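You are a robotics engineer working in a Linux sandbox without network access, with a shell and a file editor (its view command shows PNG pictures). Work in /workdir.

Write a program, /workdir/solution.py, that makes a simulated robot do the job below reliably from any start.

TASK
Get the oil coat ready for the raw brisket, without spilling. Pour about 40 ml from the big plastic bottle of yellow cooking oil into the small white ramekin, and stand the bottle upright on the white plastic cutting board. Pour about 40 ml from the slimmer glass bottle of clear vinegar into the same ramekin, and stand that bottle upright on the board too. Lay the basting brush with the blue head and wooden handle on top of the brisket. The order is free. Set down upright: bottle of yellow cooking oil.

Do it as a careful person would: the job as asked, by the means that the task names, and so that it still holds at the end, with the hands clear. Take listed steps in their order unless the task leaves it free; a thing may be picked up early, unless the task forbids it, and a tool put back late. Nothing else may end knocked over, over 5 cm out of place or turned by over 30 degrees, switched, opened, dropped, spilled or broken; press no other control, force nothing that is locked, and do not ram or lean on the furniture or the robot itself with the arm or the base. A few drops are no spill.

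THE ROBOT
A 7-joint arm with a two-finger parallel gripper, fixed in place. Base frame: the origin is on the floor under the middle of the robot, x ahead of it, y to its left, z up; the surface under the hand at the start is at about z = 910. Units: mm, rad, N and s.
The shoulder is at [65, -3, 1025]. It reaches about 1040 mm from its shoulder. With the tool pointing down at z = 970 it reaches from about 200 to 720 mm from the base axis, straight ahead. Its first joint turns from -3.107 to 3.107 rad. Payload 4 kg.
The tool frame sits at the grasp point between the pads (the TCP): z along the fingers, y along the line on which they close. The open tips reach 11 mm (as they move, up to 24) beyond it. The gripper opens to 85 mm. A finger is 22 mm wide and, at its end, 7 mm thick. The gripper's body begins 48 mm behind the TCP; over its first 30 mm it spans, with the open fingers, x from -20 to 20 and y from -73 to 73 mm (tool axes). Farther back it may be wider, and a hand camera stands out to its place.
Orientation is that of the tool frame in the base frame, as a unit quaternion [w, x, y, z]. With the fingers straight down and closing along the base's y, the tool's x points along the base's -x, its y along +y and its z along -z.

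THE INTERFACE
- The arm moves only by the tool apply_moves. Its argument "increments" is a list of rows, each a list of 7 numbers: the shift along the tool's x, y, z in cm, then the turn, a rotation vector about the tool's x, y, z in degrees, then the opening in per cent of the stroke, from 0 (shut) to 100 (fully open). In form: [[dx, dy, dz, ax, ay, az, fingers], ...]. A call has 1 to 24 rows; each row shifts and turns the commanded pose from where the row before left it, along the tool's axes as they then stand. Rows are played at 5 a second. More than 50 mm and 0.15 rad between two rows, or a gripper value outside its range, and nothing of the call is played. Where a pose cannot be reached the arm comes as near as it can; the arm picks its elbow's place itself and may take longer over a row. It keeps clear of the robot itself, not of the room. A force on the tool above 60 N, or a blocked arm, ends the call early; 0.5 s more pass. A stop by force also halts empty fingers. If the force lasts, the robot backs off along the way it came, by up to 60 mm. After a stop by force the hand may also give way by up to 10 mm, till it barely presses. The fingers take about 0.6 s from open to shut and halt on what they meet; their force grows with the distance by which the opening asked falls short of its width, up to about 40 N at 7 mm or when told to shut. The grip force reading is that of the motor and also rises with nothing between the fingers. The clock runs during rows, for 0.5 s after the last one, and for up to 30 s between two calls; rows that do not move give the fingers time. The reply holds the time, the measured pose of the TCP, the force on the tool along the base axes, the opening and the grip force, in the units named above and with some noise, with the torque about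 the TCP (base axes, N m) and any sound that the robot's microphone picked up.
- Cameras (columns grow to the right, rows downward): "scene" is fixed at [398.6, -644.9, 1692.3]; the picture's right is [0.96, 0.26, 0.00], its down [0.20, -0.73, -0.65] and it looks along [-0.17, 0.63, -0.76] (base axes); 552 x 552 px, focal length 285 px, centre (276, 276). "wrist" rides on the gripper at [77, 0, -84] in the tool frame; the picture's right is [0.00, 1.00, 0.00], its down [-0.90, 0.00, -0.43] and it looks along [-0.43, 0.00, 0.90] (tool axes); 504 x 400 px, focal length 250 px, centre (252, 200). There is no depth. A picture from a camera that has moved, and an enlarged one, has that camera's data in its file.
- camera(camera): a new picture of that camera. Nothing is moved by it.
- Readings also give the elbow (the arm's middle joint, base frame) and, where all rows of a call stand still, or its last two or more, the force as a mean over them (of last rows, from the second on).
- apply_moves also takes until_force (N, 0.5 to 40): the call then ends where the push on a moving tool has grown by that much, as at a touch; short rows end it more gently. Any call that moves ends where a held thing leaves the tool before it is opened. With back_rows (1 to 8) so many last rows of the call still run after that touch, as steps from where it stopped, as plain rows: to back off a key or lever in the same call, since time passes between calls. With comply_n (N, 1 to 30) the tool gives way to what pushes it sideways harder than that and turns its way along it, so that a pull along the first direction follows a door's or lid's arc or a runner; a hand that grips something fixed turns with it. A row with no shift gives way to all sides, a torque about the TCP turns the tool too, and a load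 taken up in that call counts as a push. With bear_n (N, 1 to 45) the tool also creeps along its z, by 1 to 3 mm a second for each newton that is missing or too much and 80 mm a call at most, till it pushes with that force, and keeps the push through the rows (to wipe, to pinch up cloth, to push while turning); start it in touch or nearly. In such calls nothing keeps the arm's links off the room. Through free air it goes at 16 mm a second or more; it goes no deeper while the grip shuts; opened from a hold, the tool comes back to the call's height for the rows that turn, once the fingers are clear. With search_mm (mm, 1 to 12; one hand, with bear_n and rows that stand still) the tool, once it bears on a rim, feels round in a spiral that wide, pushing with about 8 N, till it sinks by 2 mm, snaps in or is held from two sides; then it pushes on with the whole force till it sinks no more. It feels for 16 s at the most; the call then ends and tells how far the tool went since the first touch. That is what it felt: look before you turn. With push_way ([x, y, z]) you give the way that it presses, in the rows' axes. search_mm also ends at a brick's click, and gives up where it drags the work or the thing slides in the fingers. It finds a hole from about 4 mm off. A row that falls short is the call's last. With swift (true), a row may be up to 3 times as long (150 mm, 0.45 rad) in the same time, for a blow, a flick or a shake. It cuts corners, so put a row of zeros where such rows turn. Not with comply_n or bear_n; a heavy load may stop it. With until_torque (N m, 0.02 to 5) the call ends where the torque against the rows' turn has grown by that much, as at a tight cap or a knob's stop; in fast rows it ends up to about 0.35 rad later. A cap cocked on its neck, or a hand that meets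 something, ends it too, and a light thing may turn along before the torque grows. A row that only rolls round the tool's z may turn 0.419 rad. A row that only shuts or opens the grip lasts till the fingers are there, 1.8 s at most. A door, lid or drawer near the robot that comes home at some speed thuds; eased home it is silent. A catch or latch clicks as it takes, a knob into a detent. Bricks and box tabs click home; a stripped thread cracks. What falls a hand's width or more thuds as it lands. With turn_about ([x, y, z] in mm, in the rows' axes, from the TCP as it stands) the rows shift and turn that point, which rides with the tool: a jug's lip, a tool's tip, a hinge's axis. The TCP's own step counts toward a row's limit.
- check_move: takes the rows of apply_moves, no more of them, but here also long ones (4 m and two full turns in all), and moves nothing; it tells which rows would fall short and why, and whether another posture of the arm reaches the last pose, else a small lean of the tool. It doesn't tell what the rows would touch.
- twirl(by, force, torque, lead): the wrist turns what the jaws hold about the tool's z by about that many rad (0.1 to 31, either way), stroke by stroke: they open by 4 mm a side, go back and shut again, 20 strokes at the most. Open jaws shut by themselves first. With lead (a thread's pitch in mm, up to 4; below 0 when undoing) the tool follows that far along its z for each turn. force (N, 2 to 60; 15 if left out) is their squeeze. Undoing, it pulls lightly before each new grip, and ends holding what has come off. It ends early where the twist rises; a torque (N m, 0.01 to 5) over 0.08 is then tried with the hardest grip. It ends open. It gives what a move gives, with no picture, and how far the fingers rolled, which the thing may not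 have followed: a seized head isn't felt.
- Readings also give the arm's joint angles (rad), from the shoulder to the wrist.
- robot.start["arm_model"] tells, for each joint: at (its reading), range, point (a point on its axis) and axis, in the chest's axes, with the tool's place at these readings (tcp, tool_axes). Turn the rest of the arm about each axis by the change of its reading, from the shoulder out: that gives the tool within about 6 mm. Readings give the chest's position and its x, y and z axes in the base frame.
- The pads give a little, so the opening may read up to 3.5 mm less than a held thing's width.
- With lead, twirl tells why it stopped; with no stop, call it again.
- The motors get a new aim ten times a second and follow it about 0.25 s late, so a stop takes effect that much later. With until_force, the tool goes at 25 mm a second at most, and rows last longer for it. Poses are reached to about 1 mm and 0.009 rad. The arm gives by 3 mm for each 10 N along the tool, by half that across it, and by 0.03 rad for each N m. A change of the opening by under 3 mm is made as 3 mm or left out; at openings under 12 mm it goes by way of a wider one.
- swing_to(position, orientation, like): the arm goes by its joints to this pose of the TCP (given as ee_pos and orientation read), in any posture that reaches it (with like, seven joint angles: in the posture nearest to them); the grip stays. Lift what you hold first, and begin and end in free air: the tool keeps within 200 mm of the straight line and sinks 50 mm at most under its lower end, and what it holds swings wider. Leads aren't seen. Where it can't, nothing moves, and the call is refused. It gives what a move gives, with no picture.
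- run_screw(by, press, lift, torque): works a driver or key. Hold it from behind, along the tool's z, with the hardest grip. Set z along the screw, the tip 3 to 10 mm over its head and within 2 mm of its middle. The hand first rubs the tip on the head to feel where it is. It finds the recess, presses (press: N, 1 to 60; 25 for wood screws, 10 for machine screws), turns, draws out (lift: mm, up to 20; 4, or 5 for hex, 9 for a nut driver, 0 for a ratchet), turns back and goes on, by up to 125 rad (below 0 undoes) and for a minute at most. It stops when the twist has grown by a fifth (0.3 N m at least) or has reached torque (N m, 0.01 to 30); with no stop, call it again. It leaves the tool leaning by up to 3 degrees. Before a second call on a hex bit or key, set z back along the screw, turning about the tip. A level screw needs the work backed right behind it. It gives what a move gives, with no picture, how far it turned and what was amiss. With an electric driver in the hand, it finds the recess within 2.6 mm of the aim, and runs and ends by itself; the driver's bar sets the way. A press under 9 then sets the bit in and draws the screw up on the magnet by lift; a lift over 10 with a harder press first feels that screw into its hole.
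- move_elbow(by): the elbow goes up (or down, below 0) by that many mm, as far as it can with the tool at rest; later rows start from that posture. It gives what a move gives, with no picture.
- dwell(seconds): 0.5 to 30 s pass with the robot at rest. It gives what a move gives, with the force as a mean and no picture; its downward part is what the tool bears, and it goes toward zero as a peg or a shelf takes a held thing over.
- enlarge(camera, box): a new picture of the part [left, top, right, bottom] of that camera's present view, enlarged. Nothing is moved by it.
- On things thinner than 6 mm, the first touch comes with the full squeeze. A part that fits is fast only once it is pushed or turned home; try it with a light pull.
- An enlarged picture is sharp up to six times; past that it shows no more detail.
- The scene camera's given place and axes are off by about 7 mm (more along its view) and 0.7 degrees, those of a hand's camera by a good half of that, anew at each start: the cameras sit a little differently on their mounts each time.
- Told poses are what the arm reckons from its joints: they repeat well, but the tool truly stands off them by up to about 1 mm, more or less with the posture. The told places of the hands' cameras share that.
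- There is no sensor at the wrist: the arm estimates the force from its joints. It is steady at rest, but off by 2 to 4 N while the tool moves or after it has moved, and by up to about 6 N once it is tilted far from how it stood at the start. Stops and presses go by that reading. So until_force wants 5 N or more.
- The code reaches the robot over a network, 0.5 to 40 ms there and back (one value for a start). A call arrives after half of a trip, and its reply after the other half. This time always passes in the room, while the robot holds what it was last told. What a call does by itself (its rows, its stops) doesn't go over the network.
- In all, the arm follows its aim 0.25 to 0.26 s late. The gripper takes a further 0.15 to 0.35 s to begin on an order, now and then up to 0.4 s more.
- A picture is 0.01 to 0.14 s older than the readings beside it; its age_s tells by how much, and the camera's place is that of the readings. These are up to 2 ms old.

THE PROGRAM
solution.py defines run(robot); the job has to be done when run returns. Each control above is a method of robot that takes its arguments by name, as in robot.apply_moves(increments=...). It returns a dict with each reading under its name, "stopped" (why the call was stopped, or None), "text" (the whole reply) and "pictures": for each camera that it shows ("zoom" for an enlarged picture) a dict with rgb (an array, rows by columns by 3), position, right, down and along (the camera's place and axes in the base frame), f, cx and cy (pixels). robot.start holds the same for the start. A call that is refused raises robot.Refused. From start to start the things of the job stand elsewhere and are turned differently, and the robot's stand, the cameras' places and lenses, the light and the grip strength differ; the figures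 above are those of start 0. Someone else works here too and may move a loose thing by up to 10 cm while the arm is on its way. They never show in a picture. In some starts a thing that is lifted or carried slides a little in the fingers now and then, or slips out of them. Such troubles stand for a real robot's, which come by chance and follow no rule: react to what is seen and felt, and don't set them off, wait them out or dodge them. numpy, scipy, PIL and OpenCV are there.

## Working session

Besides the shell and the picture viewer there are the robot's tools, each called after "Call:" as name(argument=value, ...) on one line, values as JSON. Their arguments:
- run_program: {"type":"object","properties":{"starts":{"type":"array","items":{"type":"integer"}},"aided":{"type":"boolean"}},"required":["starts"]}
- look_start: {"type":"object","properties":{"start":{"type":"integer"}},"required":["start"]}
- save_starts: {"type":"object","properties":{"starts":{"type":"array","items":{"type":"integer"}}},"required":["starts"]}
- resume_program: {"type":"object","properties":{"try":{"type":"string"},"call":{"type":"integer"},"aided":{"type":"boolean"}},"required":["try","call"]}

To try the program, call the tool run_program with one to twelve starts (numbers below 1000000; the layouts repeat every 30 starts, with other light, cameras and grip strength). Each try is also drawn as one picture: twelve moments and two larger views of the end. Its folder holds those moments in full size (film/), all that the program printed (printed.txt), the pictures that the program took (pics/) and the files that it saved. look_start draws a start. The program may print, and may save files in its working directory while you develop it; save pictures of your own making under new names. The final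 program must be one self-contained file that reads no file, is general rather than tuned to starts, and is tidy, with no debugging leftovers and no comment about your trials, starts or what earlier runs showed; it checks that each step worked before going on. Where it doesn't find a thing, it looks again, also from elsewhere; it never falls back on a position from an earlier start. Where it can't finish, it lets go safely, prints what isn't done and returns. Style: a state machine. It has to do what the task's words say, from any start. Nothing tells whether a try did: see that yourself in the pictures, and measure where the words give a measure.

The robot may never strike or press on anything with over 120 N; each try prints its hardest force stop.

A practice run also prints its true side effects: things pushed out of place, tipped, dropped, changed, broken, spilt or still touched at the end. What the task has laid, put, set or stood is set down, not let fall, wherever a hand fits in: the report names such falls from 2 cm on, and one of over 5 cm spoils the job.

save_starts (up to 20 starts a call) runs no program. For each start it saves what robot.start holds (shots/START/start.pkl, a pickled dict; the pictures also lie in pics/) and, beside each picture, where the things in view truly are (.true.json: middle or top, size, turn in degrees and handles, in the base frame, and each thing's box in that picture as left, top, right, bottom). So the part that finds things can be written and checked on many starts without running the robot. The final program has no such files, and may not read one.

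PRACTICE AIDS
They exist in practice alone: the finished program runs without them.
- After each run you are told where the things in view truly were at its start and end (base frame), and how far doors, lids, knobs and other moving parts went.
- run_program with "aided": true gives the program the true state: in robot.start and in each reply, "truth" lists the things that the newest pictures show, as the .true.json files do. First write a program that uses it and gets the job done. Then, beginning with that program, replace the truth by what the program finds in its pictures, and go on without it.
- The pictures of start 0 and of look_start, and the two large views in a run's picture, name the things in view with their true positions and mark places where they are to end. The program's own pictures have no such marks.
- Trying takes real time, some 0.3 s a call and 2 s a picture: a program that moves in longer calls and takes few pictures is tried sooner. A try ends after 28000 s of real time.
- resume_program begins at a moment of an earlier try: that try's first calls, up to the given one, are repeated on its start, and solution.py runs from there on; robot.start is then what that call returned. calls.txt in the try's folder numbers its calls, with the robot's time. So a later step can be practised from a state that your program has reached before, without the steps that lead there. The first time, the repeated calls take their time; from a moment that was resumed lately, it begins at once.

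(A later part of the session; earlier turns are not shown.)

```bash
cd /workdir && wc -l src/*.py && cat src/a_head.py src/b_plan.py
```

```text
  106 src/a_head.py
  378 src/b_plan.py
   96 src/c_arm.py
  103 src/d_view.py
  333 src/e_find.py
  431 src/f_job.py
 1447 total
"""Pours oil and vinegar into the ramekin, stands both bottles on the board and lays the brush on the brisket.

All lengths are mm in the base frame, and all angles are rad unless a name says otherwise.
"""
from collections import Counter
from contextlib import suppress
from dataclasses import dataclass
from enum import Enum, auto
from itertools import product

import cv2
import numpy as np
from scipy import ndimage, optimize
from scipy.sparse import csgraph
from scipy.spatial.transform import Rotation

COUNTER = 910.0
UP = np.array([0.0, 0.0, 1.0])
STROKE = 85.0
TIP_REACH = 23.0            # of nearly shut fingers beyond the TCP

BOARD_SIZE, BOARD_THICKNESS = np.array([380.0, 260.0]), 11.0
RAMEKIN_RADIUS, RAMEKIN_HEIGHT = 44.5, 46.0
BRUSH_LENGTH = 206.0
RAMEKIN_FLOOR, RAMEKIN_BORE, ML_PER_MM = 7.0, 37.5, 4.3
DOSE_ML = 40.0


@dataclass(frozen=True)
class Bottle:
    """The shape of a bottle, and how it is held and tipped. Heights count from its foot, tilts are degrees."""
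    name: str
    height: float
    tiers: tuple            # (radius, top) of the stacked cylinders that enclose it
    ring_height: float      # the coloured ring on its neck
    ring_size: tuple        # its radius and width
    grip_height: float
    grip_width: float
    come_down: float        # the open fingers pass this much above the grip
    sag: float              # how far it may hang back in the fingers when tipped
    ready_tilt: float       # safe anywhere
    dry_tilt: float         # from here on it may pour
    usual_tilt: float
    last_tilt: float
    tilt_steps: tuple       # till it runs, and while it runs
    pitches: tuple          # (downward pitch of the pouring hand, its cost)


OIL = Bottle(name="oil", height=286.0, tiers=((54, 205), (43, 235), (30, 260), (18, 286)), ring_height=275.0,
             ring_size=(16.5, 4.5), grip_height=210.0, grip_width=82.0, come_down=36.0, sag=6.0,
             ready_tilt=65.0, dry_tilt=86.0, usual_tilt=98.0, last_tilt=116.0, tilt_steps=(1.2, 0.6),
             pitches=((0, 0.0), (15, 1.5), (30, 4.0)))
VINEGAR = Bottle(name="vinegar", height=233.0, tiers=((33, 155), (25, 180), (16, 233)), ring_height=217.0,
                 ring_size=(15.5, 7.0), grip_height=126.0, grip_width=65.0, come_down=0.0, sag=1.0,
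                 ready_tilt=52.0, dry_tilt=70.0, usual_tilt=84.0, last_tilt=102.0, tilt_steps=(0.7, 0.35),
                 pitches=((0, 0.0), (15, 0.2), (30, 1.0), (45, 2.5)))


class Trouble(Exception):
    """A step did not work out."""


# ---------------------------------------------------------------- geometry

def unit(v):
    return np.asarray(v, float) / np.linalg.norm(v)


def wrap(angle, period=2 * np.pi):
    return (angle + period / 2) % period - period / 2


def heading(azimuth):
    return np.stack([np.cos(azimuth), np.sin(azimuth), np.zeros_like(azimuth, dtype=float)], -1)


def turn(axis, angle):
    """Rotation matrices about one coordinate axis (0, 1 or 2)."""
    angle = np.asarray(angle, float)
    i, j = (axis + 1) % 3, (axis + 2) % 3
    out = np.zeros(angle.shape + (3, 3))
    out[..., axis, axis] = 1
    out[..., i, i] = out[..., j, j] = np.cos(angle)
    out[..., j, i], out[..., i, j] = np.sin(angle), -np.sin(angle)
    return out


def hand_axes(azimuth, pitch=0.0, roll=0.0):
    """The tool pointing along an azimuth with its camera on top, pitched down, then rolled about the fingers."""
    level = np.array([[0.0, 0.0, 1.0], [0.0, -1.0, 0.0], [1.0, 0.0, 0.0]])
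    return turn(2, azimuth) @ turn(1, pitch) @ level @ turn(2, roll)


def circle(centre, radius, z, count=48):
    return np.array([centre[0], centre[1], z]) + radius * heading(np.arange(count) * 2 * np.pi / count)


def segment_distance(points, a, b):
    along = b - a
    share = np.clip(((points - a) * along).sum(-1) / (along * along).sum(-1), 0, 1)
    return np.linalg.norm(points - a - share[..., None] * along, axis=-1)


def on_board(board, places, margin=0.0):
    local = (places - board[:2]) @ turn(2, board[2])[:2, :2]
    return np.all(np.abs(local) < BOARD_SIZE / 2 - margin, axis=-1)
# ---------------------------------------------------------------- the robot's shape and the room

class Kinematics:
    """The arm as shoulder, elbow and wrist; its inverse keeps the elbow up."""

    def __init__(self, start):
        model = start["arm_model"]
        points = np.array(model["point"] + [model["tcp"]]) + start["chest position"]
        self.shoulder = np.array([points[0, 0], points[0, 1], points[1, 2]])
        self.upper, self.fore, self.hand = np.linalg.norm(points[[3, 5, 7]] - points[[1, 3, 5]], axis=1)
        self.low, self.high = np.array(model["range"]).T

    def forward(self, q):
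        """TCP, tool axes and elbow for rows of joint angles."""
        upper = turn(2, q[:, 0]) @ turn(1, q[:, 1])
        fore = upper @ turn(2, -q[:, 2]) @ turn(1, q[:, 3])
        axes = fore @ turn(2, -q[:, 4]) @ turn(1, q[:, 5]) @ turn(2, np.pi - q[:, 6])
        elbow = self.shoulder + self.upper * upper[:, :, 2]
        return elbow + self.fore * fore[:, :, 2] + self.hand * axes[:, :, 2], axes, elbow

    def inverse(self, tcp, axes, bend):
        """Joint angles for poses, with the wrist bent down (1) or up (-1). Out of reach gives a straight elbow."""
        reach = tcp - self.hand * axes[:, :, 2] - self.shoulder
        span = np.linalg.norm(reach, axis=1)
        q = np.zeros((len(reach), 7))
        q[:, 0] = np.arctan2(reach[:, 1], reach[:, 0])
        q[:, 3] = np.arccos(np.clip((span ** 2 - self.upper ** 2 - self.fore ** 2) / (2 * self.upper * self.fore), -1, 1))
        q[:, 1] = np.arccos(reach[:, 2] / span) - np.arctan2(self.fore * np.sin(q[:, 3]),
                                                             self.upper + self.fore * np.cos(q[:, 3]))
        rest = (turn(2, q[:, 0]) @ turn(1, q[:, 1] + q[:, 3])).transpose(0, 2, 1) @ axes @ turn(2, np.pi)
        q[:, 5] = bend * np.arccos(np.clip(rest[:, 2, 2], -1, 1))
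        q[:, 4] = -np.arctan2(bend * rest[:, 1, 2], bend * rest[:, 0, 2])
        q[:, 6] = -np.arctan2(bend * rest[:, 2, 1], -bend * rest[:, 2, 0])
        return q

    def slack(self, q):
        """How far the nearest joint is from its end, or the elbow from being stretched."""
        return np.minimum(np.minimum(q - self.low, self.high - q).min(1), q[:, 3] - 0.25)


def hand_spheres(gap):
    """Spheres (x, y, z, radius; tool frame) round the wrist, the gripper and its cameras."""
    half = gap / 2
    spheres = [(0, 0, z, 46) for z in (-310, -265, -220, -175, -130)] + [(0, 0, -88, 40), (77, 0, -92, 27)]
    for side in (-1, 1):
        spheres += [(58, side * 25, -160, 28), (0, side * (36 + half / 5), -72, 28),
                    (0, side * (20 + half * 0.8), -38, 19), (0, side * (half + 6), -12, 14),
                    (0, side * (half + 3), 12 - half / 4, 12)]
    return np.array(spheres, float)


@dataclass
class Hold:
    """A bottle held from the side, with its axis through the TCP."""
    bottle: Bottle
    ring: np.ndarray        # the middle of its ring in the tool frame
    bias: np.ndarray        # how far off the camera saw the ring while the bottle still stood

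    @classmethod
    def planned(cls, bottle):
        return cls(bottle, np.array([bottle.ring_height - bottle.grip_height, 0.0, 0.0]), np.zeros(3))

    def axis(self):
        return unit(self.ring)

    def point(self, height):
        return self.ring + (height - self.bottle.ring_height) * self.axis()

    def spheres(self):
        """Spheres round the hand and the bottle, wherever it may sag."""
        bottle, radius = self.bottle, self.bottle.tiers[0][0]
        spheres = [(8, y, z, 8) for y, z, _ in circle((0, 0), radius - 8, 0, 10)]
        for height in np.arange(radius, bottle.height, 30.0):
            spheres.append((height, 0, 0, next(r for r, top in bottle.tiers if top - r / 2 > height or top == bottle.height)))
        spheres = np.array(spheres, float)
        spheres[:, 0] += self.point(0)[0]
        sag = np.outer(np.minimum(spheres[:, 0], 0), [0, np.radians(bottle.sag), 0, 0])
        return np.vstack([hand_spheres(bottle.grip_width), spheres + sag, spheres - sag])


class Room:
    """What the arm has to keep clear of: the counter, a height map of the clutter, and the job's things."""
    CELL = 10.0
    CORNER = np.array([-400.0, -900.0, COUNTER])
    SHAPE = (150, 200, 52)
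    MAST = np.array([[-58.0, 168.0, 700.0], [-50.0, 168.0, 1800.0]])
    HEAD = np.array([[-20.0, 168.0, 1520.0], [-20.0, 168.0, 1700.0]])

    def __init__(self, kinematics):
        self.kin = kinematics
        self.things = {}
        self.set_clutter(np.zeros(self.SHAPE[:2]))

    def set_clutter(self, heights):
        self.heights = heights
        solid = np.arange(self.SHAPE[2]) * self.CELL < np.maximum(heights + self.CELL / 2, 1)[:, :, None]
        self.field = ndimage.distance_transform_edt(~solid).astype(np.float32) * self.CELL

    def set_thing(self, name, foot, tiers):
        self.things[name] = [(foot[0], foot[1], radius, foot[2] + top) for radius, top in tiers]

    def distance(self, points, without=()):
        index = np.moveaxis((points - self.CORNER) / self.CELL, -1, 0)
        out = ndimage.map_coordinates(self.field, index, order=1, mode="nearest")
        for name, tiers in self.things.items():
            if name not in without:
                off = np.hypot(points[..., 0] - tiers[0][0], points[..., 1] - tiers[0][1])
                for _, _, radius, top in tiers:
                    out = np.minimum(out, np.hypot(np.maximum(off - radius, 0), np.maximum(points[..., 2] - top, 0)))
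        return out

    def clearance(self, q, spheres, without=()):
        """The least gap round the arm and the given tool spheres in each posture; negative at a joint's end."""
        kin = self.kin
        tcp, axes, elbow = kin.forward(q)
        wrist = tcp - kin.hand * axes[:, :, 2]
        share = np.linspace(0.15, 1, 6)[None, :, None]
        links = np.concatenate([kin.shoulder + share * (elbow - kin.shoulder)[:, None],
                                elbow[:, None] + share * (wrist - elbow)[:, None]], 1)
        tool = tcp[:, None] + spheres[:, :3] @ axes.transpose(0, 2, 1)
        points = np.concatenate([links, tool], 1)
        radii = np.concatenate([np.full(links.shape[1], 48.0), spheres[:, 3]])
        gap = np.minimum(self.distance(points, without), segment_distance(points, *self.MAST) - 32)
        gap = (np.minimum(gap, segment_distance(points, *self.HEAD) - 95) - radii).min(1)
        own = np.minimum(segment_distance(tool, kin.shoulder - 300 * UP, kin.shoulder),
                         segment_distance(tool, kin.shoulder, elbow[:, None]))
        gap = np.minimum(gap, (own - 52 - spheres[:, 3]).min(1))
        return np.minimum(gap, 400 * (kin.slack(q) - 0.05))


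# ---------------------------------------------------------------- planning

def between(a, b, scale, step=15.0):
    """States on the straight line from a to b, about a step apart."""
    count = max(2, int(np.linalg.norm((b - a) * scale) / step) + 2)
    return a + np.linspace(0, 1, count)[:, None] * (b - a)


def find_route(start, goal, vias, clearance, scale, margin):
    """The shortest chain of straight legs over the vias that keeps the margin, or as much of it as its ends allow."""
    ends = clearance(np.array([start, goal]))
    nodes = np.vstack([start, goal, vias[clearance(vias) > margin + 5]])
    cost = np.linalg.norm((nodes[:, None] - nodes[None]) * scale, axis=2) + 40.0
    checked = set()
    for _ in range(400):
        _, before = csgraph.dijkstra(cost, indices=0, return_predecessors=True)
        if before[1] < 0:
            return None
        chain = [1]
        while chain[-1] != 0:
            chain.append(before[chain[-1]])
        for leg in zip(chain, chain[1:]):
            if leg in checked:
                continue
            states = between(nodes[leg[0]], nodes[leg[1]], scale)
            near = [end - 2 + 0.1 * np.maximum(np.linalg.norm((states - node) * scale, axis=1) - 30, 0)
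                    for end, node in zip(ends, nodes)]
            if np.any(clearance(states) < np.minimum(margin, np.minimum(*near))):
                cost[leg] = cost[leg[::-1]] = np.inf
                break
            checked.add(leg)
        else:
            return nodes[chain[::-1]]
    return None


def poses_of(states):
    """TCPs and tool axes for rows of hand states (x, y, z, azimuth, pitch, roll)."""
    return states[:, :3], hand_axes(*states[:, 3:].T)


def raised(state, height):
    return state + [0, 0, height, 0, 0, 0]


@dataclass
class Pour:
    """A way of tipping a bottle over the ramekin by rolling the hand."""
    THROW = 10.0            # how far the stream lands beyond the lip
    hold: Hold
    target: np.ndarray      # the ramekin's middle
    azimuth: float
    pitch: float
    side: int
    height: float           # of the TCP over the counter

    def angles(self, tilts_deg):
        roll = np.arccos(np.cos(np.radians(np.atleast_1d(tilts_deg))) / np.cos(self.pitch))
        return np.column_stack(np.broadcast_arrays(self.azimuth, self.pitch, self.side * roll))

    def states(self, tilts_deg):
        """Hand states for the bottle's tilts. The TCP stays put, except where the foot has to clear the counter."""
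        hold, bottle = self.hold, self.hold.bottle
        axes = hand_axes(*self.angles(bottle.usual_tilt)[0])
        forward = heading(np.arctan2(axes[1, 0], axes[0, 0]))
        tcp = self.target - axes @ hold.point(bottle.height) - self.THROW * forward
        tilt = np.radians(np.atleast_1d(tilts_deg) - bottle.sag)
        hang = -hold.point(0)[0] * np.cos(tilt) + bottle.tiers[0][0] * np.sin(tilt)
        z = COUNTER + np.maximum(self.height, hang + self.height - 75)
        return np.column_stack([np.full(len(z), tcp[0]), np.full(len(z), tcp[1]), z, self.angles(tilts_deg)])

    def entry(self):
        """The state from which the hand sees the ramekin before it comes down to it."""
        return raised(self.states(self.hold.bottle.ready_tilt)[0], 25.0)


class Planner:
    """Chooses grips, pours and standing places, and the routes between them."""
    JOINT_SCALE = np.array([600.0, 600.0, 400.0, 500.0, 250.0, 300.0, 100.0])
    STATE_SCALE = np.array([1.0, 1.0, 1.0, 250.0, 300.0, 250.0])
    AZIMUTHS = np.radians(np.arange(-150.0, 200.0, 5.0))
    BACK_OFF = 95.0
    LIFT = 30.0
    HOVER = 130.0

    def __init__(self, kinematics, room):
        self.kin, self.room = kinematics, room
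        self.random = np.random.default_rng(0)

    def side_joints(self, states):
        return self.kin.inverse(*poses_of(np.atleast_2d(states)), -1)

    def side_clearance(self, states, spheres, without=()):
        """Clearance of states with the wrist bent up, which also shun its singular, straight posture."""
        q = self.side_joints(states.reshape(-1, 6))
        gap = np.minimum(self.room.clearance(q, spheres, without), 400 * (-q[:, 5] - 0.1))
        return gap.reshape(states.shape[:-1])

    def swing_route(self, start, goal, spheres, without=()):
        """Postures to swing through."""
        for margin, count in ((35.0, 0), (35.0, 150), (20.0, 250), (10.0, 400)):
            blend = self.random.uniform(0, 1, (count, 1)).round() * 0.8 + self.random.uniform(0, 0.2, (count, 1))
            vias = start + blend * (goal - start) + self.random.normal(0, 0.3, (count, 7)) * [1, 1, 0.2, 1, 1, 1.5, 0.5]
            vias[:, [1, 3]] -= self.random.uniform(0, 0.45, (count, 2))
            route = find_route(start, goal, np.vstack([vias, goal]), lambda q: self.room.clearance(q, spheres, without),
                               self.JOINT_SCALE, margin)
            if route is not None:
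                return route
        return None

    def carry_route(self, start, goal, hold):
        """Hand states that bring a bottle from start to goal, tipped no further than at either end."""
        spheres = hold.spheres()
        for margin, count in ((25.0, 0), (25.0, 300), (20.0, 600), (12.0, 900)):
            vias = start + self.random.uniform(0, 1, (count, 1)) * (goal - start)
            vias[:, 4:] = start[4:] + self.random.uniform(-0.3, 1.3, (count, 1)).clip(0, 1) * (goal - start)[4:]
            vias[:, :4] += self.random.normal(0, 1, (count, 4)) * [90, 90, 0, 0.45] * self.random.uniform(0, 1.4, (count, 1))
            vias[:, 2] += self.random.uniform(0, 1, count) ** 2 * count / 2.5
            route = find_route(start, goal, np.vstack([vias, goal]),
                               lambda states: self.side_clearance(states, spheres, [hold.bottle.name]),
                               self.STATE_SCALE, margin)
            if route is not None:
                return route
        return None

    def approach(self, bottle, foot, azimuth):
        """Level-hand states: a look from above, the stand-off, halfway, round the bottle, and down to the grip."""
        grip = np.array([foot[0], foot[1], foot[2] + bottle.grip_height, azimuth, 0.0, 0.0])
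        over = raised(grip, bottle.come_down)
        back = self.BACK_OFF * np.array([*heading(azimuth), 0, 0, 0])
        look = raised(grip - back, bottle.height + 40 - bottle.grip_height)
        return np.array([look, over - back, over - back / 2, over, grip])

    def grip_clearance(self, bottle, foot):
        """For each azimuth, the room for the open hand to come to a standing bottle and lift it."""
        states = np.array([self.approach(bottle, foot, azimuth) for azimuth in self.AZIMUTHS])
        states = np.concatenate([states, (states[:, :1] + states[:, 1:2]) / 2, raised(states[:, -1:], 2 * self.LIFT)], 1)
        return self.side_clearance(states, hand_spheres(STROKE), [bottle.name]).min(1)

    def pour_clearance(self, pours):
        hold, bottle = pours[0].hold, pours[0].hold.bottle
        tilts = np.linspace(bottle.ready_tilt, bottle.usual_tilt + 10, 6)
        states = np.array([np.vstack([pour.entry(), pour.states(tilts)]) for pour in pours])
        return self.side_clearance(states, hold.spheres(), [bottle.name]).min(1)

    def pours(self, hold, target):
        """(cost, pour) for the ways of pouring that have room."""
        found = []
        for pitch_deg, pitch_cost in hold.bottle.pitches:
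            pours = [Pour(hold, target, azimuth, np.radians(pitch_deg), side, height)
                     for azimuth, side, height in product(self.AZIMUTHS, (-1, 1), (100.0, 112.0, 124.0))]
            found += [(30 / (gap - 2) + (pour.height - 100) / 20 + pitch_cost, pour)
                      for pour, gap in zip(pours, self.pour_clearance(pours)) if gap > 6]
        return found

    @staticmethod
    def travel(joints, other):
        """A cost for going from some postures to others."""
        return 0.6 * np.abs(joints - other)[..., [0, 4]].sum(-1)

    def pour_route(self, start, pours):
        """The best of the pours that can be reached from a hand state, and the route to it."""
        entries = np.array([pour.entry() for _, pour in pours]).reshape(-1, 6)
        costs = np.array([cost for cost, _ in pours]) + self.travel(self.side_joints(entries), self.side_joints(start))
        for _ in range(4):
            if not np.any(costs < np.inf):
                break
            index = costs.argmin()
            pour = pours[index][1]
            route = self.carry_route(start, entries[index], pour.hold)
            if route is not None:
                return pour, route
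            costs[np.linalg.norm(entries[:, 3:] - entries[index, 3:], axis=1) < 0.25] = np.inf
        return None, None

    def grip(self, bottle, foot, faces, target):
        """The azimuth to take a bottle from: with room round the hand, square to flat faces, and near a good pour."""
        gaps = self.grip_clearance(bottle, foot)
        lifted = np.array([raised(self.approach(bottle, foot, azimuth)[-1], self.LIFT) for azimuth in self.AZIMUTHS])
        costs = np.where(gaps > 10, 40 / np.maximum(gaps, 1), np.inf)
        if faces is not None:
            askew = np.abs(wrap(self.AZIMUTHS - faces, np.pi / 2))
            costs += np.where(askew < 0.24, (askew / 0.12) ** 2, np.inf)
        if target is None:
            return self.AZIMUTHS[costs.argmin()] if costs.min() < np.inf else None
        pours = self.pours(Hold.planned(bottle), target)
        if pours:
            entries = self.side_joints(np.array([pour.entry() for _, pour in pours]))
            costs += (self.travel(self.side_joints(lifted)[:, None], entries) + [cost for cost, _ in pours]).min(1)
            for index in np.argsort(costs)[:6]:
                if costs[index] < np.inf and self.pour_route(lifted[index], pours)[0] is not None:
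                    return self.AZIMUTHS[index]
        return None

    def stand_route(self, start, hold, spots):
        """The best of the (cost, foot) spots at which the hand can let go and back off, and the route to over it."""
        options, bottle = [], hold.bottle
        for cost, foot in spots:
            gaps = self.grip_clearance(bottle, foot)
            goals = np.array([[*foot[:2], foot[2] - hold.point(0)[0] + self.LIFT, azimuth, 0, 0] for azimuth in self.AZIMUTHS])
            costs = cost + 60 / np.maximum(gaps, 1) + self.travel(self.side_joints(goals), self.side_joints(start))
            fits = (gaps > 10) & (self.side_clearance(goals, hold.spheres(), [bottle.name]) > 10)
            options += [(costs[index], foot, goals[index]) for index in np.flatnonzero(fits)]
        for _, foot, goal in sorted(options, key=lambda option: option[0])[:60:6]:
            route = self.carry_route(start, goal, hold)
            if route is not None:
                return foot, route
        return None, None

    def top_joints(self, tcp, axes):
        """Postures, with the wrist bent down, on the way from hovering over a pose to the pose itself."""
        tcps = tcp - np.linspace(self.HOVER, 0, 5)[:, None] * axes[:, 2]
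        return self.kin.inverse(tcps, np.array([axes] * 5), 1)

    def top_cost(self, tcp, axes):
        """A cost for coming down to a pose with the finger tips near a surface."""
        spheres = hand_spheres(STROKE / 2)
        joints = self.top_joints(tcp, axes)
        gap = self.room.clearance(joints, spheres[spheres[:, 2] < -50]).min()
        return 40 / gap if gap > 8 and np.ptp(joints, axis=0).max() < 1 else np.inf

    def brush_grip(self, brush, support, board):
        """The TCP and tool axes that take the brush by its handle, leaning no more than the reach demands."""
        options = []
        for along, flip, pitch_deg, lean_deg in product((-20, -5, -40, -60), (0, np.pi), (90, 75, 105, 60, 120, 48),
                                                        (0, -8, 8, -15, 15)):
            pitch, lean = np.radians([pitch_deg, lean_deg])
            axes = turn(2, brush[2] + flip) @ turn(0, lean) @ hand_axes(0.0, pitch)
            tips = np.array([*brush[:2], support]) + along * heading(brush[2])
            dip = 11 * abs(axes[2, 0]) + 16 * abs(axes[2, 1])
            tcp = tips + dip * UP - TIP_REACH * axes[:, 2]
            corners = tips + np.array(list(product((-16, 16), (-28, 28), (0,)))) @ turn(2, brush[2]).T
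            astride = np.any(on_board(board, corners[:, :2]) != on_board(board, tips[:2]))
            cost = abs(along + 20) / 40 + ((pitch_deg - 90) / 25) ** 2 + abs(lean_deg) / 5 + 5 * astride
            options.append((cost + self.top_cost(tcp, axes), tcp, axes))
        cost, tcp, axes = min(options, key=lambda option: option[0])
        return (tcp, axes) if cost < np.inf else None

    def brush_lay(self, grip, brush, support, brisket, top, joints):
        """The TCP and tool axes that put the brush in the same grip on the middle of the brisket, best along it."""
        options = []
        for flip, askew in product((0, np.pi), np.radians([0, -15, 15, -30, 30, -50, 50, 90])):
            spin = turn(2, brisket[2] + flip + askew - brush[2])
            tcp, axes = [*brisket[:2], top] + spin @ (grip[0] - [*brush[:2], support]), spin @ grip[1]
            winding = 0.2 * np.abs(self.top_joints(tcp, axes)[0] - joints).max()
            options.append((3 * askew ** 2 + winding + self.top_cost(tcp, axes), tcp, axes))
        cost, tcp, axes = min(options, key=lambda option: option[0])
        return (tcp, axes) if cost < np.inf else None
```

```bash
cd /workdir && cat src/c_arm.py src/d_view.py && cat dev/log.py dev/build.sh
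```

```text
# ---------------------------------------------------------------- moving

class Lost(Trouble):
    """The held thing has left the fingers."""


class Arm:
    """Sends moves to the robot, keeps the commanded pose, and raises Trouble where a move does not arrive."""

    def __init__(self, robot, kinematics):
        self.robot, self.kin = robot, kinematics
        self.opening = 100.0
        self.note(robot.start)
        self.aim = self.tcp, self.axes

    def note(self, reply):
        self.time, self.gap = reply["t"], reply["finger_gap"]
        self.tcp, self.joints = np.array(reply["ee_pos"], float), np.array(reply["joint angles"], float)
        self.axes = Rotation.from_quat(np.roll(reply["orientation"], -1)).as_matrix()
        self.force = np.array(reply.get("mean force", reply["force"]), float)
        return reply

    def state(self):
        """The commanded pose as a hand state, its azimuth unwound as the first joint is."""
        tcp, axes = self.aim
        azimuth = self.joints[0] + wrap(np.arctan2(axes[1, 2], axes[0, 2]) - self.joints[0])
        return np.array([*tcp, azimuth, -np.arcsin(axes[2, 2]), np.arctan2(-axes[2, 1], axes[2, 0])])

    def play(self, poses, **options):
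        """One row to each pose. Tells whether a touch that was asked for has ended the move."""
        rows, (tcp, axes) = [], self.aim
        for next_tcp, next_axes in poses:
            spin = Rotation.from_matrix(axes.T @ next_axes).as_rotvec(degrees=True)
            rows.append([*map(float, axes.T @ (next_tcp - tcp) / 10), *map(float, spin), self.opening])
            tcp, axes = next_tcp, next_axes
        reply = self.note(self.robot.apply_moves(increments=rows, **options))
        short = any("out of reach" in key for key in reply)
        self.aim = (self.tcp, self.axes) if reply["stopped"] or short else (tcp, axes)
        self.check(reply["stopped"], touch_wanted="until_force" in options)
        if short:
            raise Trouble("a pose was out of reach")
        return bool(reply["stopped"])

    @staticmethod
    def check(stopped, touch_wanted=False):
        if stopped and "left the tool" in stopped:
            raise Lost("the held thing left the fingers")
        if stopped and not touch_wanted:
            raise Trouble(f"a move was stopped: {stopped}")

    def glide(self, states, step=25.0, **options):
        """Along a chain of hand states, easing in and out."""
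        length = np.r_[0, np.cumsum(np.linalg.norm(np.diff(states, axis=0) * Planner.STATE_SCALE, axis=1) + 1e-6)]
        calls = int(length[-1] / (20 * step)) + 1
        count = int(length[-1] / calls / step) + (3 if length[-1] > step else 1)
        speed = np.minimum(1, np.minimum(np.arange(count) + 1, count - np.arange(count)) / 2.5)
        for call in range(calls):
            at = length[-1] * (call + np.cumsum(speed) / speed.sum()) / calls
            path = np.column_stack([np.interp(at, length, column) for column in states.T])
            if self.play(zip(*poses_of(path)), **options):
                return True
        return False

    def line(self, tcp, axes, step=20.0, **options):
        """Straight to a pose."""
        start, start_axes = self.aim
        spin = Rotation.from_matrix(start_axes.T @ axes).as_rotvec()
        count = int(max(np.linalg.norm(tcp - start) / step, np.linalg.norm(spin) / 0.1)) + 1
        poses = [(start + share * (tcp - start), start_axes @ Rotation.from_rotvec(share * spin).as_matrix())
                 for share in np.arange(1, count + 1) / count]
        return any(self.play(poses[first:first + 24], **options) for first in range(0, count, 24))

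    def shift(self, by, step=20.0, **options):
        return self.line(self.aim[0] + by, self.aim[1], step, **options)

    def swing(self, joints):
        """To a posture, by the joints; in halves where the robot will not go there at once."""
        tcp, axes, _ = self.kin.forward(joints[None])
        orientation = np.roll(Rotation.from_matrix(axes[0]).as_quat(), 1)
        try:
            reply = self.robot.swing_to(position=tcp[0].tolist(), orientation=orientation.tolist(), like=joints.tolist())
        except self.robot.Refused:
            if np.abs(joints - self.joints).max() < 0.4:
                raise Trouble("a swing was refused") from None
            self.swing((self.joints + joints) / 2)
            return self.swing(joints)
        self.note(reply)
        self.aim = (self.tcp, self.axes) if reply["stopped"] else (tcp[0], axes[0])
        self.check(reply["stopped"])

    def fingers(self, opening):
        self.opening = float(opening)
        self.play([self.aim] * 3)

    def rest(self, seconds):
        self.note(self.robot.dwell(seconds=seconds))
# ---------------------------------------------------------------- pictures

class View:
    """A picture with its camera. The mount is a correction (shift, rotation vector) in the camera's own axes."""

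    def __init__(self, picture, mount=np.zeros(6), balance=np.ones(3)):
        self.picture = picture
        self.rgb = (np.asarray(picture["rgb"]) * balance).astype(np.float32)
        self.size = np.array(self.rgb.shape[1::-1])
        self.f, self.centre = picture["f"], np.array([picture["cx"], picture["cy"]])
        self.valid = np.ones(self.rgb.shape[:2], np.float32)
        self.set_mount(mount)

    def set_mount(self, mount):
        told = np.array([self.picture[key] for key in ("right", "down", "along")], float)
        self.position = self.picture["position"] + mount[:3] @ told
        self.axes = Rotation.from_rotvec(mount[3:]).as_matrix() @ told

    def depth(self, points):
        return (points - self.position) @ self.axes[2]

    def project(self, points):
        local = (points - self.position) @ self.axes.T
        return self.centre + self.f * local[..., :2] / np.maximum(local[..., 2:], 1e-3)

    def rays(self, pixels):
        flat = (pixels - self.centre) / self.f
        return flat @ self.axes[:2] + self.axes[2]

    def on_plane(self, pixels, z):
        rays = self.rays(pixels)
        return self.position + rays * ((z - self.position[2]) / rays[..., 2:])

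    def homography(self, z):
        """Maps (x, y, 1) on a level plane to array indices (column, row, 1) in the picture."""
        lens = np.array([[self.f, 0, self.centre[0] - 0.5], [0, self.f, self.centre[1] - 0.5], [0, 0, 1]])
        return lens @ self.axes @ np.column_stack([np.eye(3)[:, :2], z * UP - self.position])

    def sample(self, image, pixels):
        """An image's values at a grid of pixels; NaN outside the picture and on the fingers."""
        at = np.clip(pixels - 0.5, -9999, 9999).astype(np.float32)
        values = cv2.remap(image, at, None, cv2.INTER_LINEAR, borderMode=cv2.BORDER_REPLICATE)
        values[cv2.remap(self.valid, at, None, cv2.INTER_LINEAR) < 0.99] = np.nan
        return values


def outline_edges(view, image, points, reach):
    """Where the image drops across the outline of a convex shape: (model points as blends, normals, found pixels)."""
    pixels = view.project(points)
    hull = cv2.convexHull(pixels.astype(np.float32), returnPoints=False)[:, 0]
    ends = np.column_stack([hull, np.roll(hull, -1)])
    sides = pixels[ends[:, 1]] - pixels[ends[:, 0]]
    lengths = np.linalg.norm(sides, axis=1) + 1e-9
    run = np.cumsum(lengths)
    at = (np.arange(160) + 0.5) / 160 * run[-1]
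    side = np.searchsorted(run, at)
    share = 1 - (run[side] - at) / lengths[side]
    blend = np.zeros((len(at), len(points)))
    blend[np.arange(len(at)), ends[side, 0]], blend[np.arange(len(at)), ends[side, 1]] = 1 - share, share
    normals = sides[side, ::-1] * [1, -1] / lengths[side, None]
    scale = view.f / view.depth(blend @ points)
    offsets = np.maximum(reach * scale, 2.5)[:, None] * np.linspace(-1, 1, 41)
    grid = (blend @ pixels)[:, None] + offsets[..., None] * normals[:, None]
    drop = -ndimage.gaussian_filter1d(view.sample(image, grid), 1.5, axis=1, order=1, mode="nearest")
    seen = np.isfinite(drop[:, 20])
    drop = np.nan_to_num(drop)
    best = drop.argmax(1)
    height = drop.max(1) * 4 * np.maximum(1, 1 / (offsets[:, 1] - offsets[:, 0]) / 1.5)
    peak = np.maximum(drop - 0.6 * drop.max(1, keepdims=True), 0) * (np.abs(np.arange(41) - best[:, None]) <= 5) + 1e-12
    found = (grid * peak[..., None]).sum(1) / peak.sum(1)[:, None]
    return blend[seen], (normals / scale[:, None])[seen], found[seen], height[seen]


def fit_outlines(model, guess, spread, reaches, contrast):
    """Adjusts a model till the outlines of its convex shapes lie on the images' edges.

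    model(params) gives a list of (view, image, the shape's points). Returns the parameters, and the share
    of the visible outlines along which an edge agrees.
    """
    params, agree = np.array(guess, float), 0.0
    for reach in reaches:
        edges, visible = {}, 0
        for index, (view, image, points) in enumerate(model(params)):
            if view.depth(points).min() > 15:
                *parts, height = outline_edges(view, image, points, reach)
                visible += len(height)
                if np.any(height > contrast):
                    edges[index] = [part[height > contrast] for part in parts]
        if sum(len(blend) for blend, _, _ in edges.values()) < 20:
            return params, 0.0

        def misses(trial):
            sights = model(trial)
            return np.concatenate([((blend @ sights[index][0].project(sights[index][2]) - found) * normals).sum(1)
                                   for index, (blend, normals, found) in edges.items()])

        def cost(trial):
            miss = misses(trial) / (0.1 * reach + 0.2)
            return np.r_[np.sign(miss) * np.sqrt(np.log1p(miss ** 2)), (trial - guess) / spread]

        params = optimize.least_squares(cost, params, x_scale=spread, max_nfev=15).x
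        agree = (np.abs(misses(params)) < 0.5 * reach).sum() / visible
    return params, agree


# ---- dev logging
import time as _time
np.set_printoptions(precision=1,suppress=True,linewidth=200)
_NM={'oil':'bottle of cooking oil','vinegar':'bottle of vinegar','ramekin':'rub bowl','brush':'basting brush','brisket':'raw beef brisket','board':'meat board'}
_T={}; _J=[]; _F=open('log.txt','w')
def _p(*a): print(*a,file=_F,flush=True)
def _note(truth):
    for t in truth or []:
        c=np.array(t.get('centre',t.get('top')),float); old=_T.get(t['name']); j=_J[0]
        held=j.hold is not None and _NM[j.hold.bottle.name]==t['name'] or (j.brush_held is not None and t['name']==_NM['brush'])
        if old is not None and t['name'] in _NM.values() and not held and np.linalg.norm(c-old['c'])>3: _p('   TRUTH',t['name'],old['c'],'->',c,'tilt',t.get('tilt'),'at',j.arm.time)
        _T[t['name']]=dict(t,c=c)
def _err(n,p):
    t=_T.get(_NM[n]); return None if t is None or p is None else np.asarray(p)[:2]-t['c'][:2]
def _look(self):
    r=self.robot.camera(camera='wrist'); _note(r.get('truth'))
    return View(r['pictures']['wrist'],self.mount,self.balance)
Job.look=_look
def _wrap(owner,name,after):
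    get=owner.get if isinstance(owner,dict) else lambda n:getattr(owner,n); f=get(name)
    def g(*a,**k):
        t0=_time.process_time(); r=f(*a,**k); after(a,r,round(_time.process_time()-t0,1)); return r
    if isinstance(owner,dict): owner[name]=g
    else: setattr(owner,name,g)
def _state(n):
    f=getattr(Job,n)
    def g(self):
        if not _J: _J.append(self); _note(self.robot.start.get('truth'))
        _p('==',n,self.arm.time,'cpu',round(_time.process_time()))
        try: return f(self)
        except Exception as e: _p('!!',n,repr(e),self.arm.time); raise
    setattr(Job,n,g)
for _n in ('survey','choose','grasp','pour','stand','pick_brush','lay_brush','recover'): _state(_n)
_G=globals(); _r=lambda x:None if x is None else round(float(x),2)
for _n in ('find_board','find_ramekin','find_bottle','find_brush','find_brisket'): _wrap(_G,_n,lambda a,r,t,n=_n:_p('  ',n,r[0],_r(r[1]),'cpu',t))
_wrap(_G,'calibrate',lambda a,r,t:_p('   mount',r[0][:3],np.degrees(r[0][3:])*10,_r(r[3])))
_wrap(_G,'find_ring',lambda a,r,t:a[5]>26 and _p('   ring',None if r is None else a[3].T@(r-a[2]),'vs truth',None if r is None or _err(a[1].name,r) is None else a[3].T@np.r_[_err(a[1].name,r),0]))
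_wrap(_G,'fit_ramekin',lambda a,r,t:len(a[2])>2 and _p('   ramekin',r[0]-a[1],_r(r[1]),'vs truth',_err('ramekin',r[0])))
_wrap(_G,'read_volume',lambda a,r,t:_p('   t',_J[0].arm.time,'tilt',_r(np.degrees(np.arccos(_J[0].arm.axes[2,0]))),'ml',_r(r),'peak',_r(wall_profile(*a[:2])[1].max()),'gap',_J[0].arm.gap,'ring',_J[0].hold.ring,'ram',a[1]-_J[0].ramekin,'Fz',_J[0].arm.force[2]))
_wrap(Job,'find_things',lambda a,r,t:_p('   errors',*[(n,_err(n,p)) for n,p in (('board',a[0].board),('ramekin',a[0].ramekin),('oil',a[0].feet.get(OIL)),('vinegar',a[0].feet.get(VINEGAR)),('brush',a[0].brush))],'brisket',a[0].brisket,'laid',a[0].brush_laid,'cpu',t))
def _hold(a,r,t):
    j=a[0]; tr=_T.get(_NM[j.hold.bottle.name])
    if abs(j.arm.axes[2,0])>0.36: _p('   hold ring',j.hold.ring,'bias',j.hold.bias,'gap',j.arm.gap,'mid',j.hold.point(j.hold.bottle.height/2),'true',None if tr is None else (j.arm.axes.T@(tr['c']-j.arm.tcp),tr.get('tilt')))
_wrap(Job,'check_hold',_hold)
_wrap(Arm,'fingers',lambda a,r,t:_p('   fingers',a[1],'gap',a[0].gap,'tcp',a[0].tcp,'t',a[0].time))
_wrap(Arm,'swing',lambda a,r,t:_p('   swing',np.round(a[1],2).tolist(),'off',round(np.abs(a[0].joints-a[1]).max(),2),'t',a[0].time))
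_wrap(Arm,'play',lambda a,r,t:r and _p('   touch',a[0].tcp,a[0].force))
_wrap(Planner,'grip',lambda a,r,t:_p('   grip',a[1].name,None if r is None else np.degrees(r).round(),'pour' if a[4] is not None else 'park','cpu',t))
_wrap(Planner,'pour_route',lambda a,r,t:r[0] is not None and _p('   pour az',np.degrees([r[0].azimuth,r[0].pitch]),r[0].side,r[0].height,'gap',a[0].pour_clearance([r[0]]),'legs',len(r[1])-1,'cpu',t))
_wrap(Planner,'stand_route',lambda a,r,t:r[0] is not None and _p('   stand',r[0],np.degrees(r[1][-1,3]).round(),'legs',len(r[1])-1,'cpu',t))
_wrap(Planner,'brush_grip',lambda a,r,t:_p('   brush grip',r and (r[0],np.round(r[1][:,2],2).tolist()),'cpu',t))
_wrap(Planner,'brush_lay',lambda a,r,t:_p('   brush lay',r and (r[0],np.round(r[1][:,2],2).tolist()),'cpu',t))
_wrap(Room,'set_clutter',lambda a,r,t:np.save('clutter.npy',a[1]))
#!/bin/bash
cd /workdir; python3 - "$@" <<'P'
import sys
parts=[open(f'src/{n}.py').read().strip('\n') for n in ('a_head','b_plan','c_arm','d_view','e_find','f_job')]
s='\n\n\n'.join(parts)+'\n'
for extra in sys.argv[1:]: s+=open(f'dev/{extra}.py').read()
open('solution.py','w').write(s)
P
python3 -m py_compile solution.py && wc -l solution.py
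```

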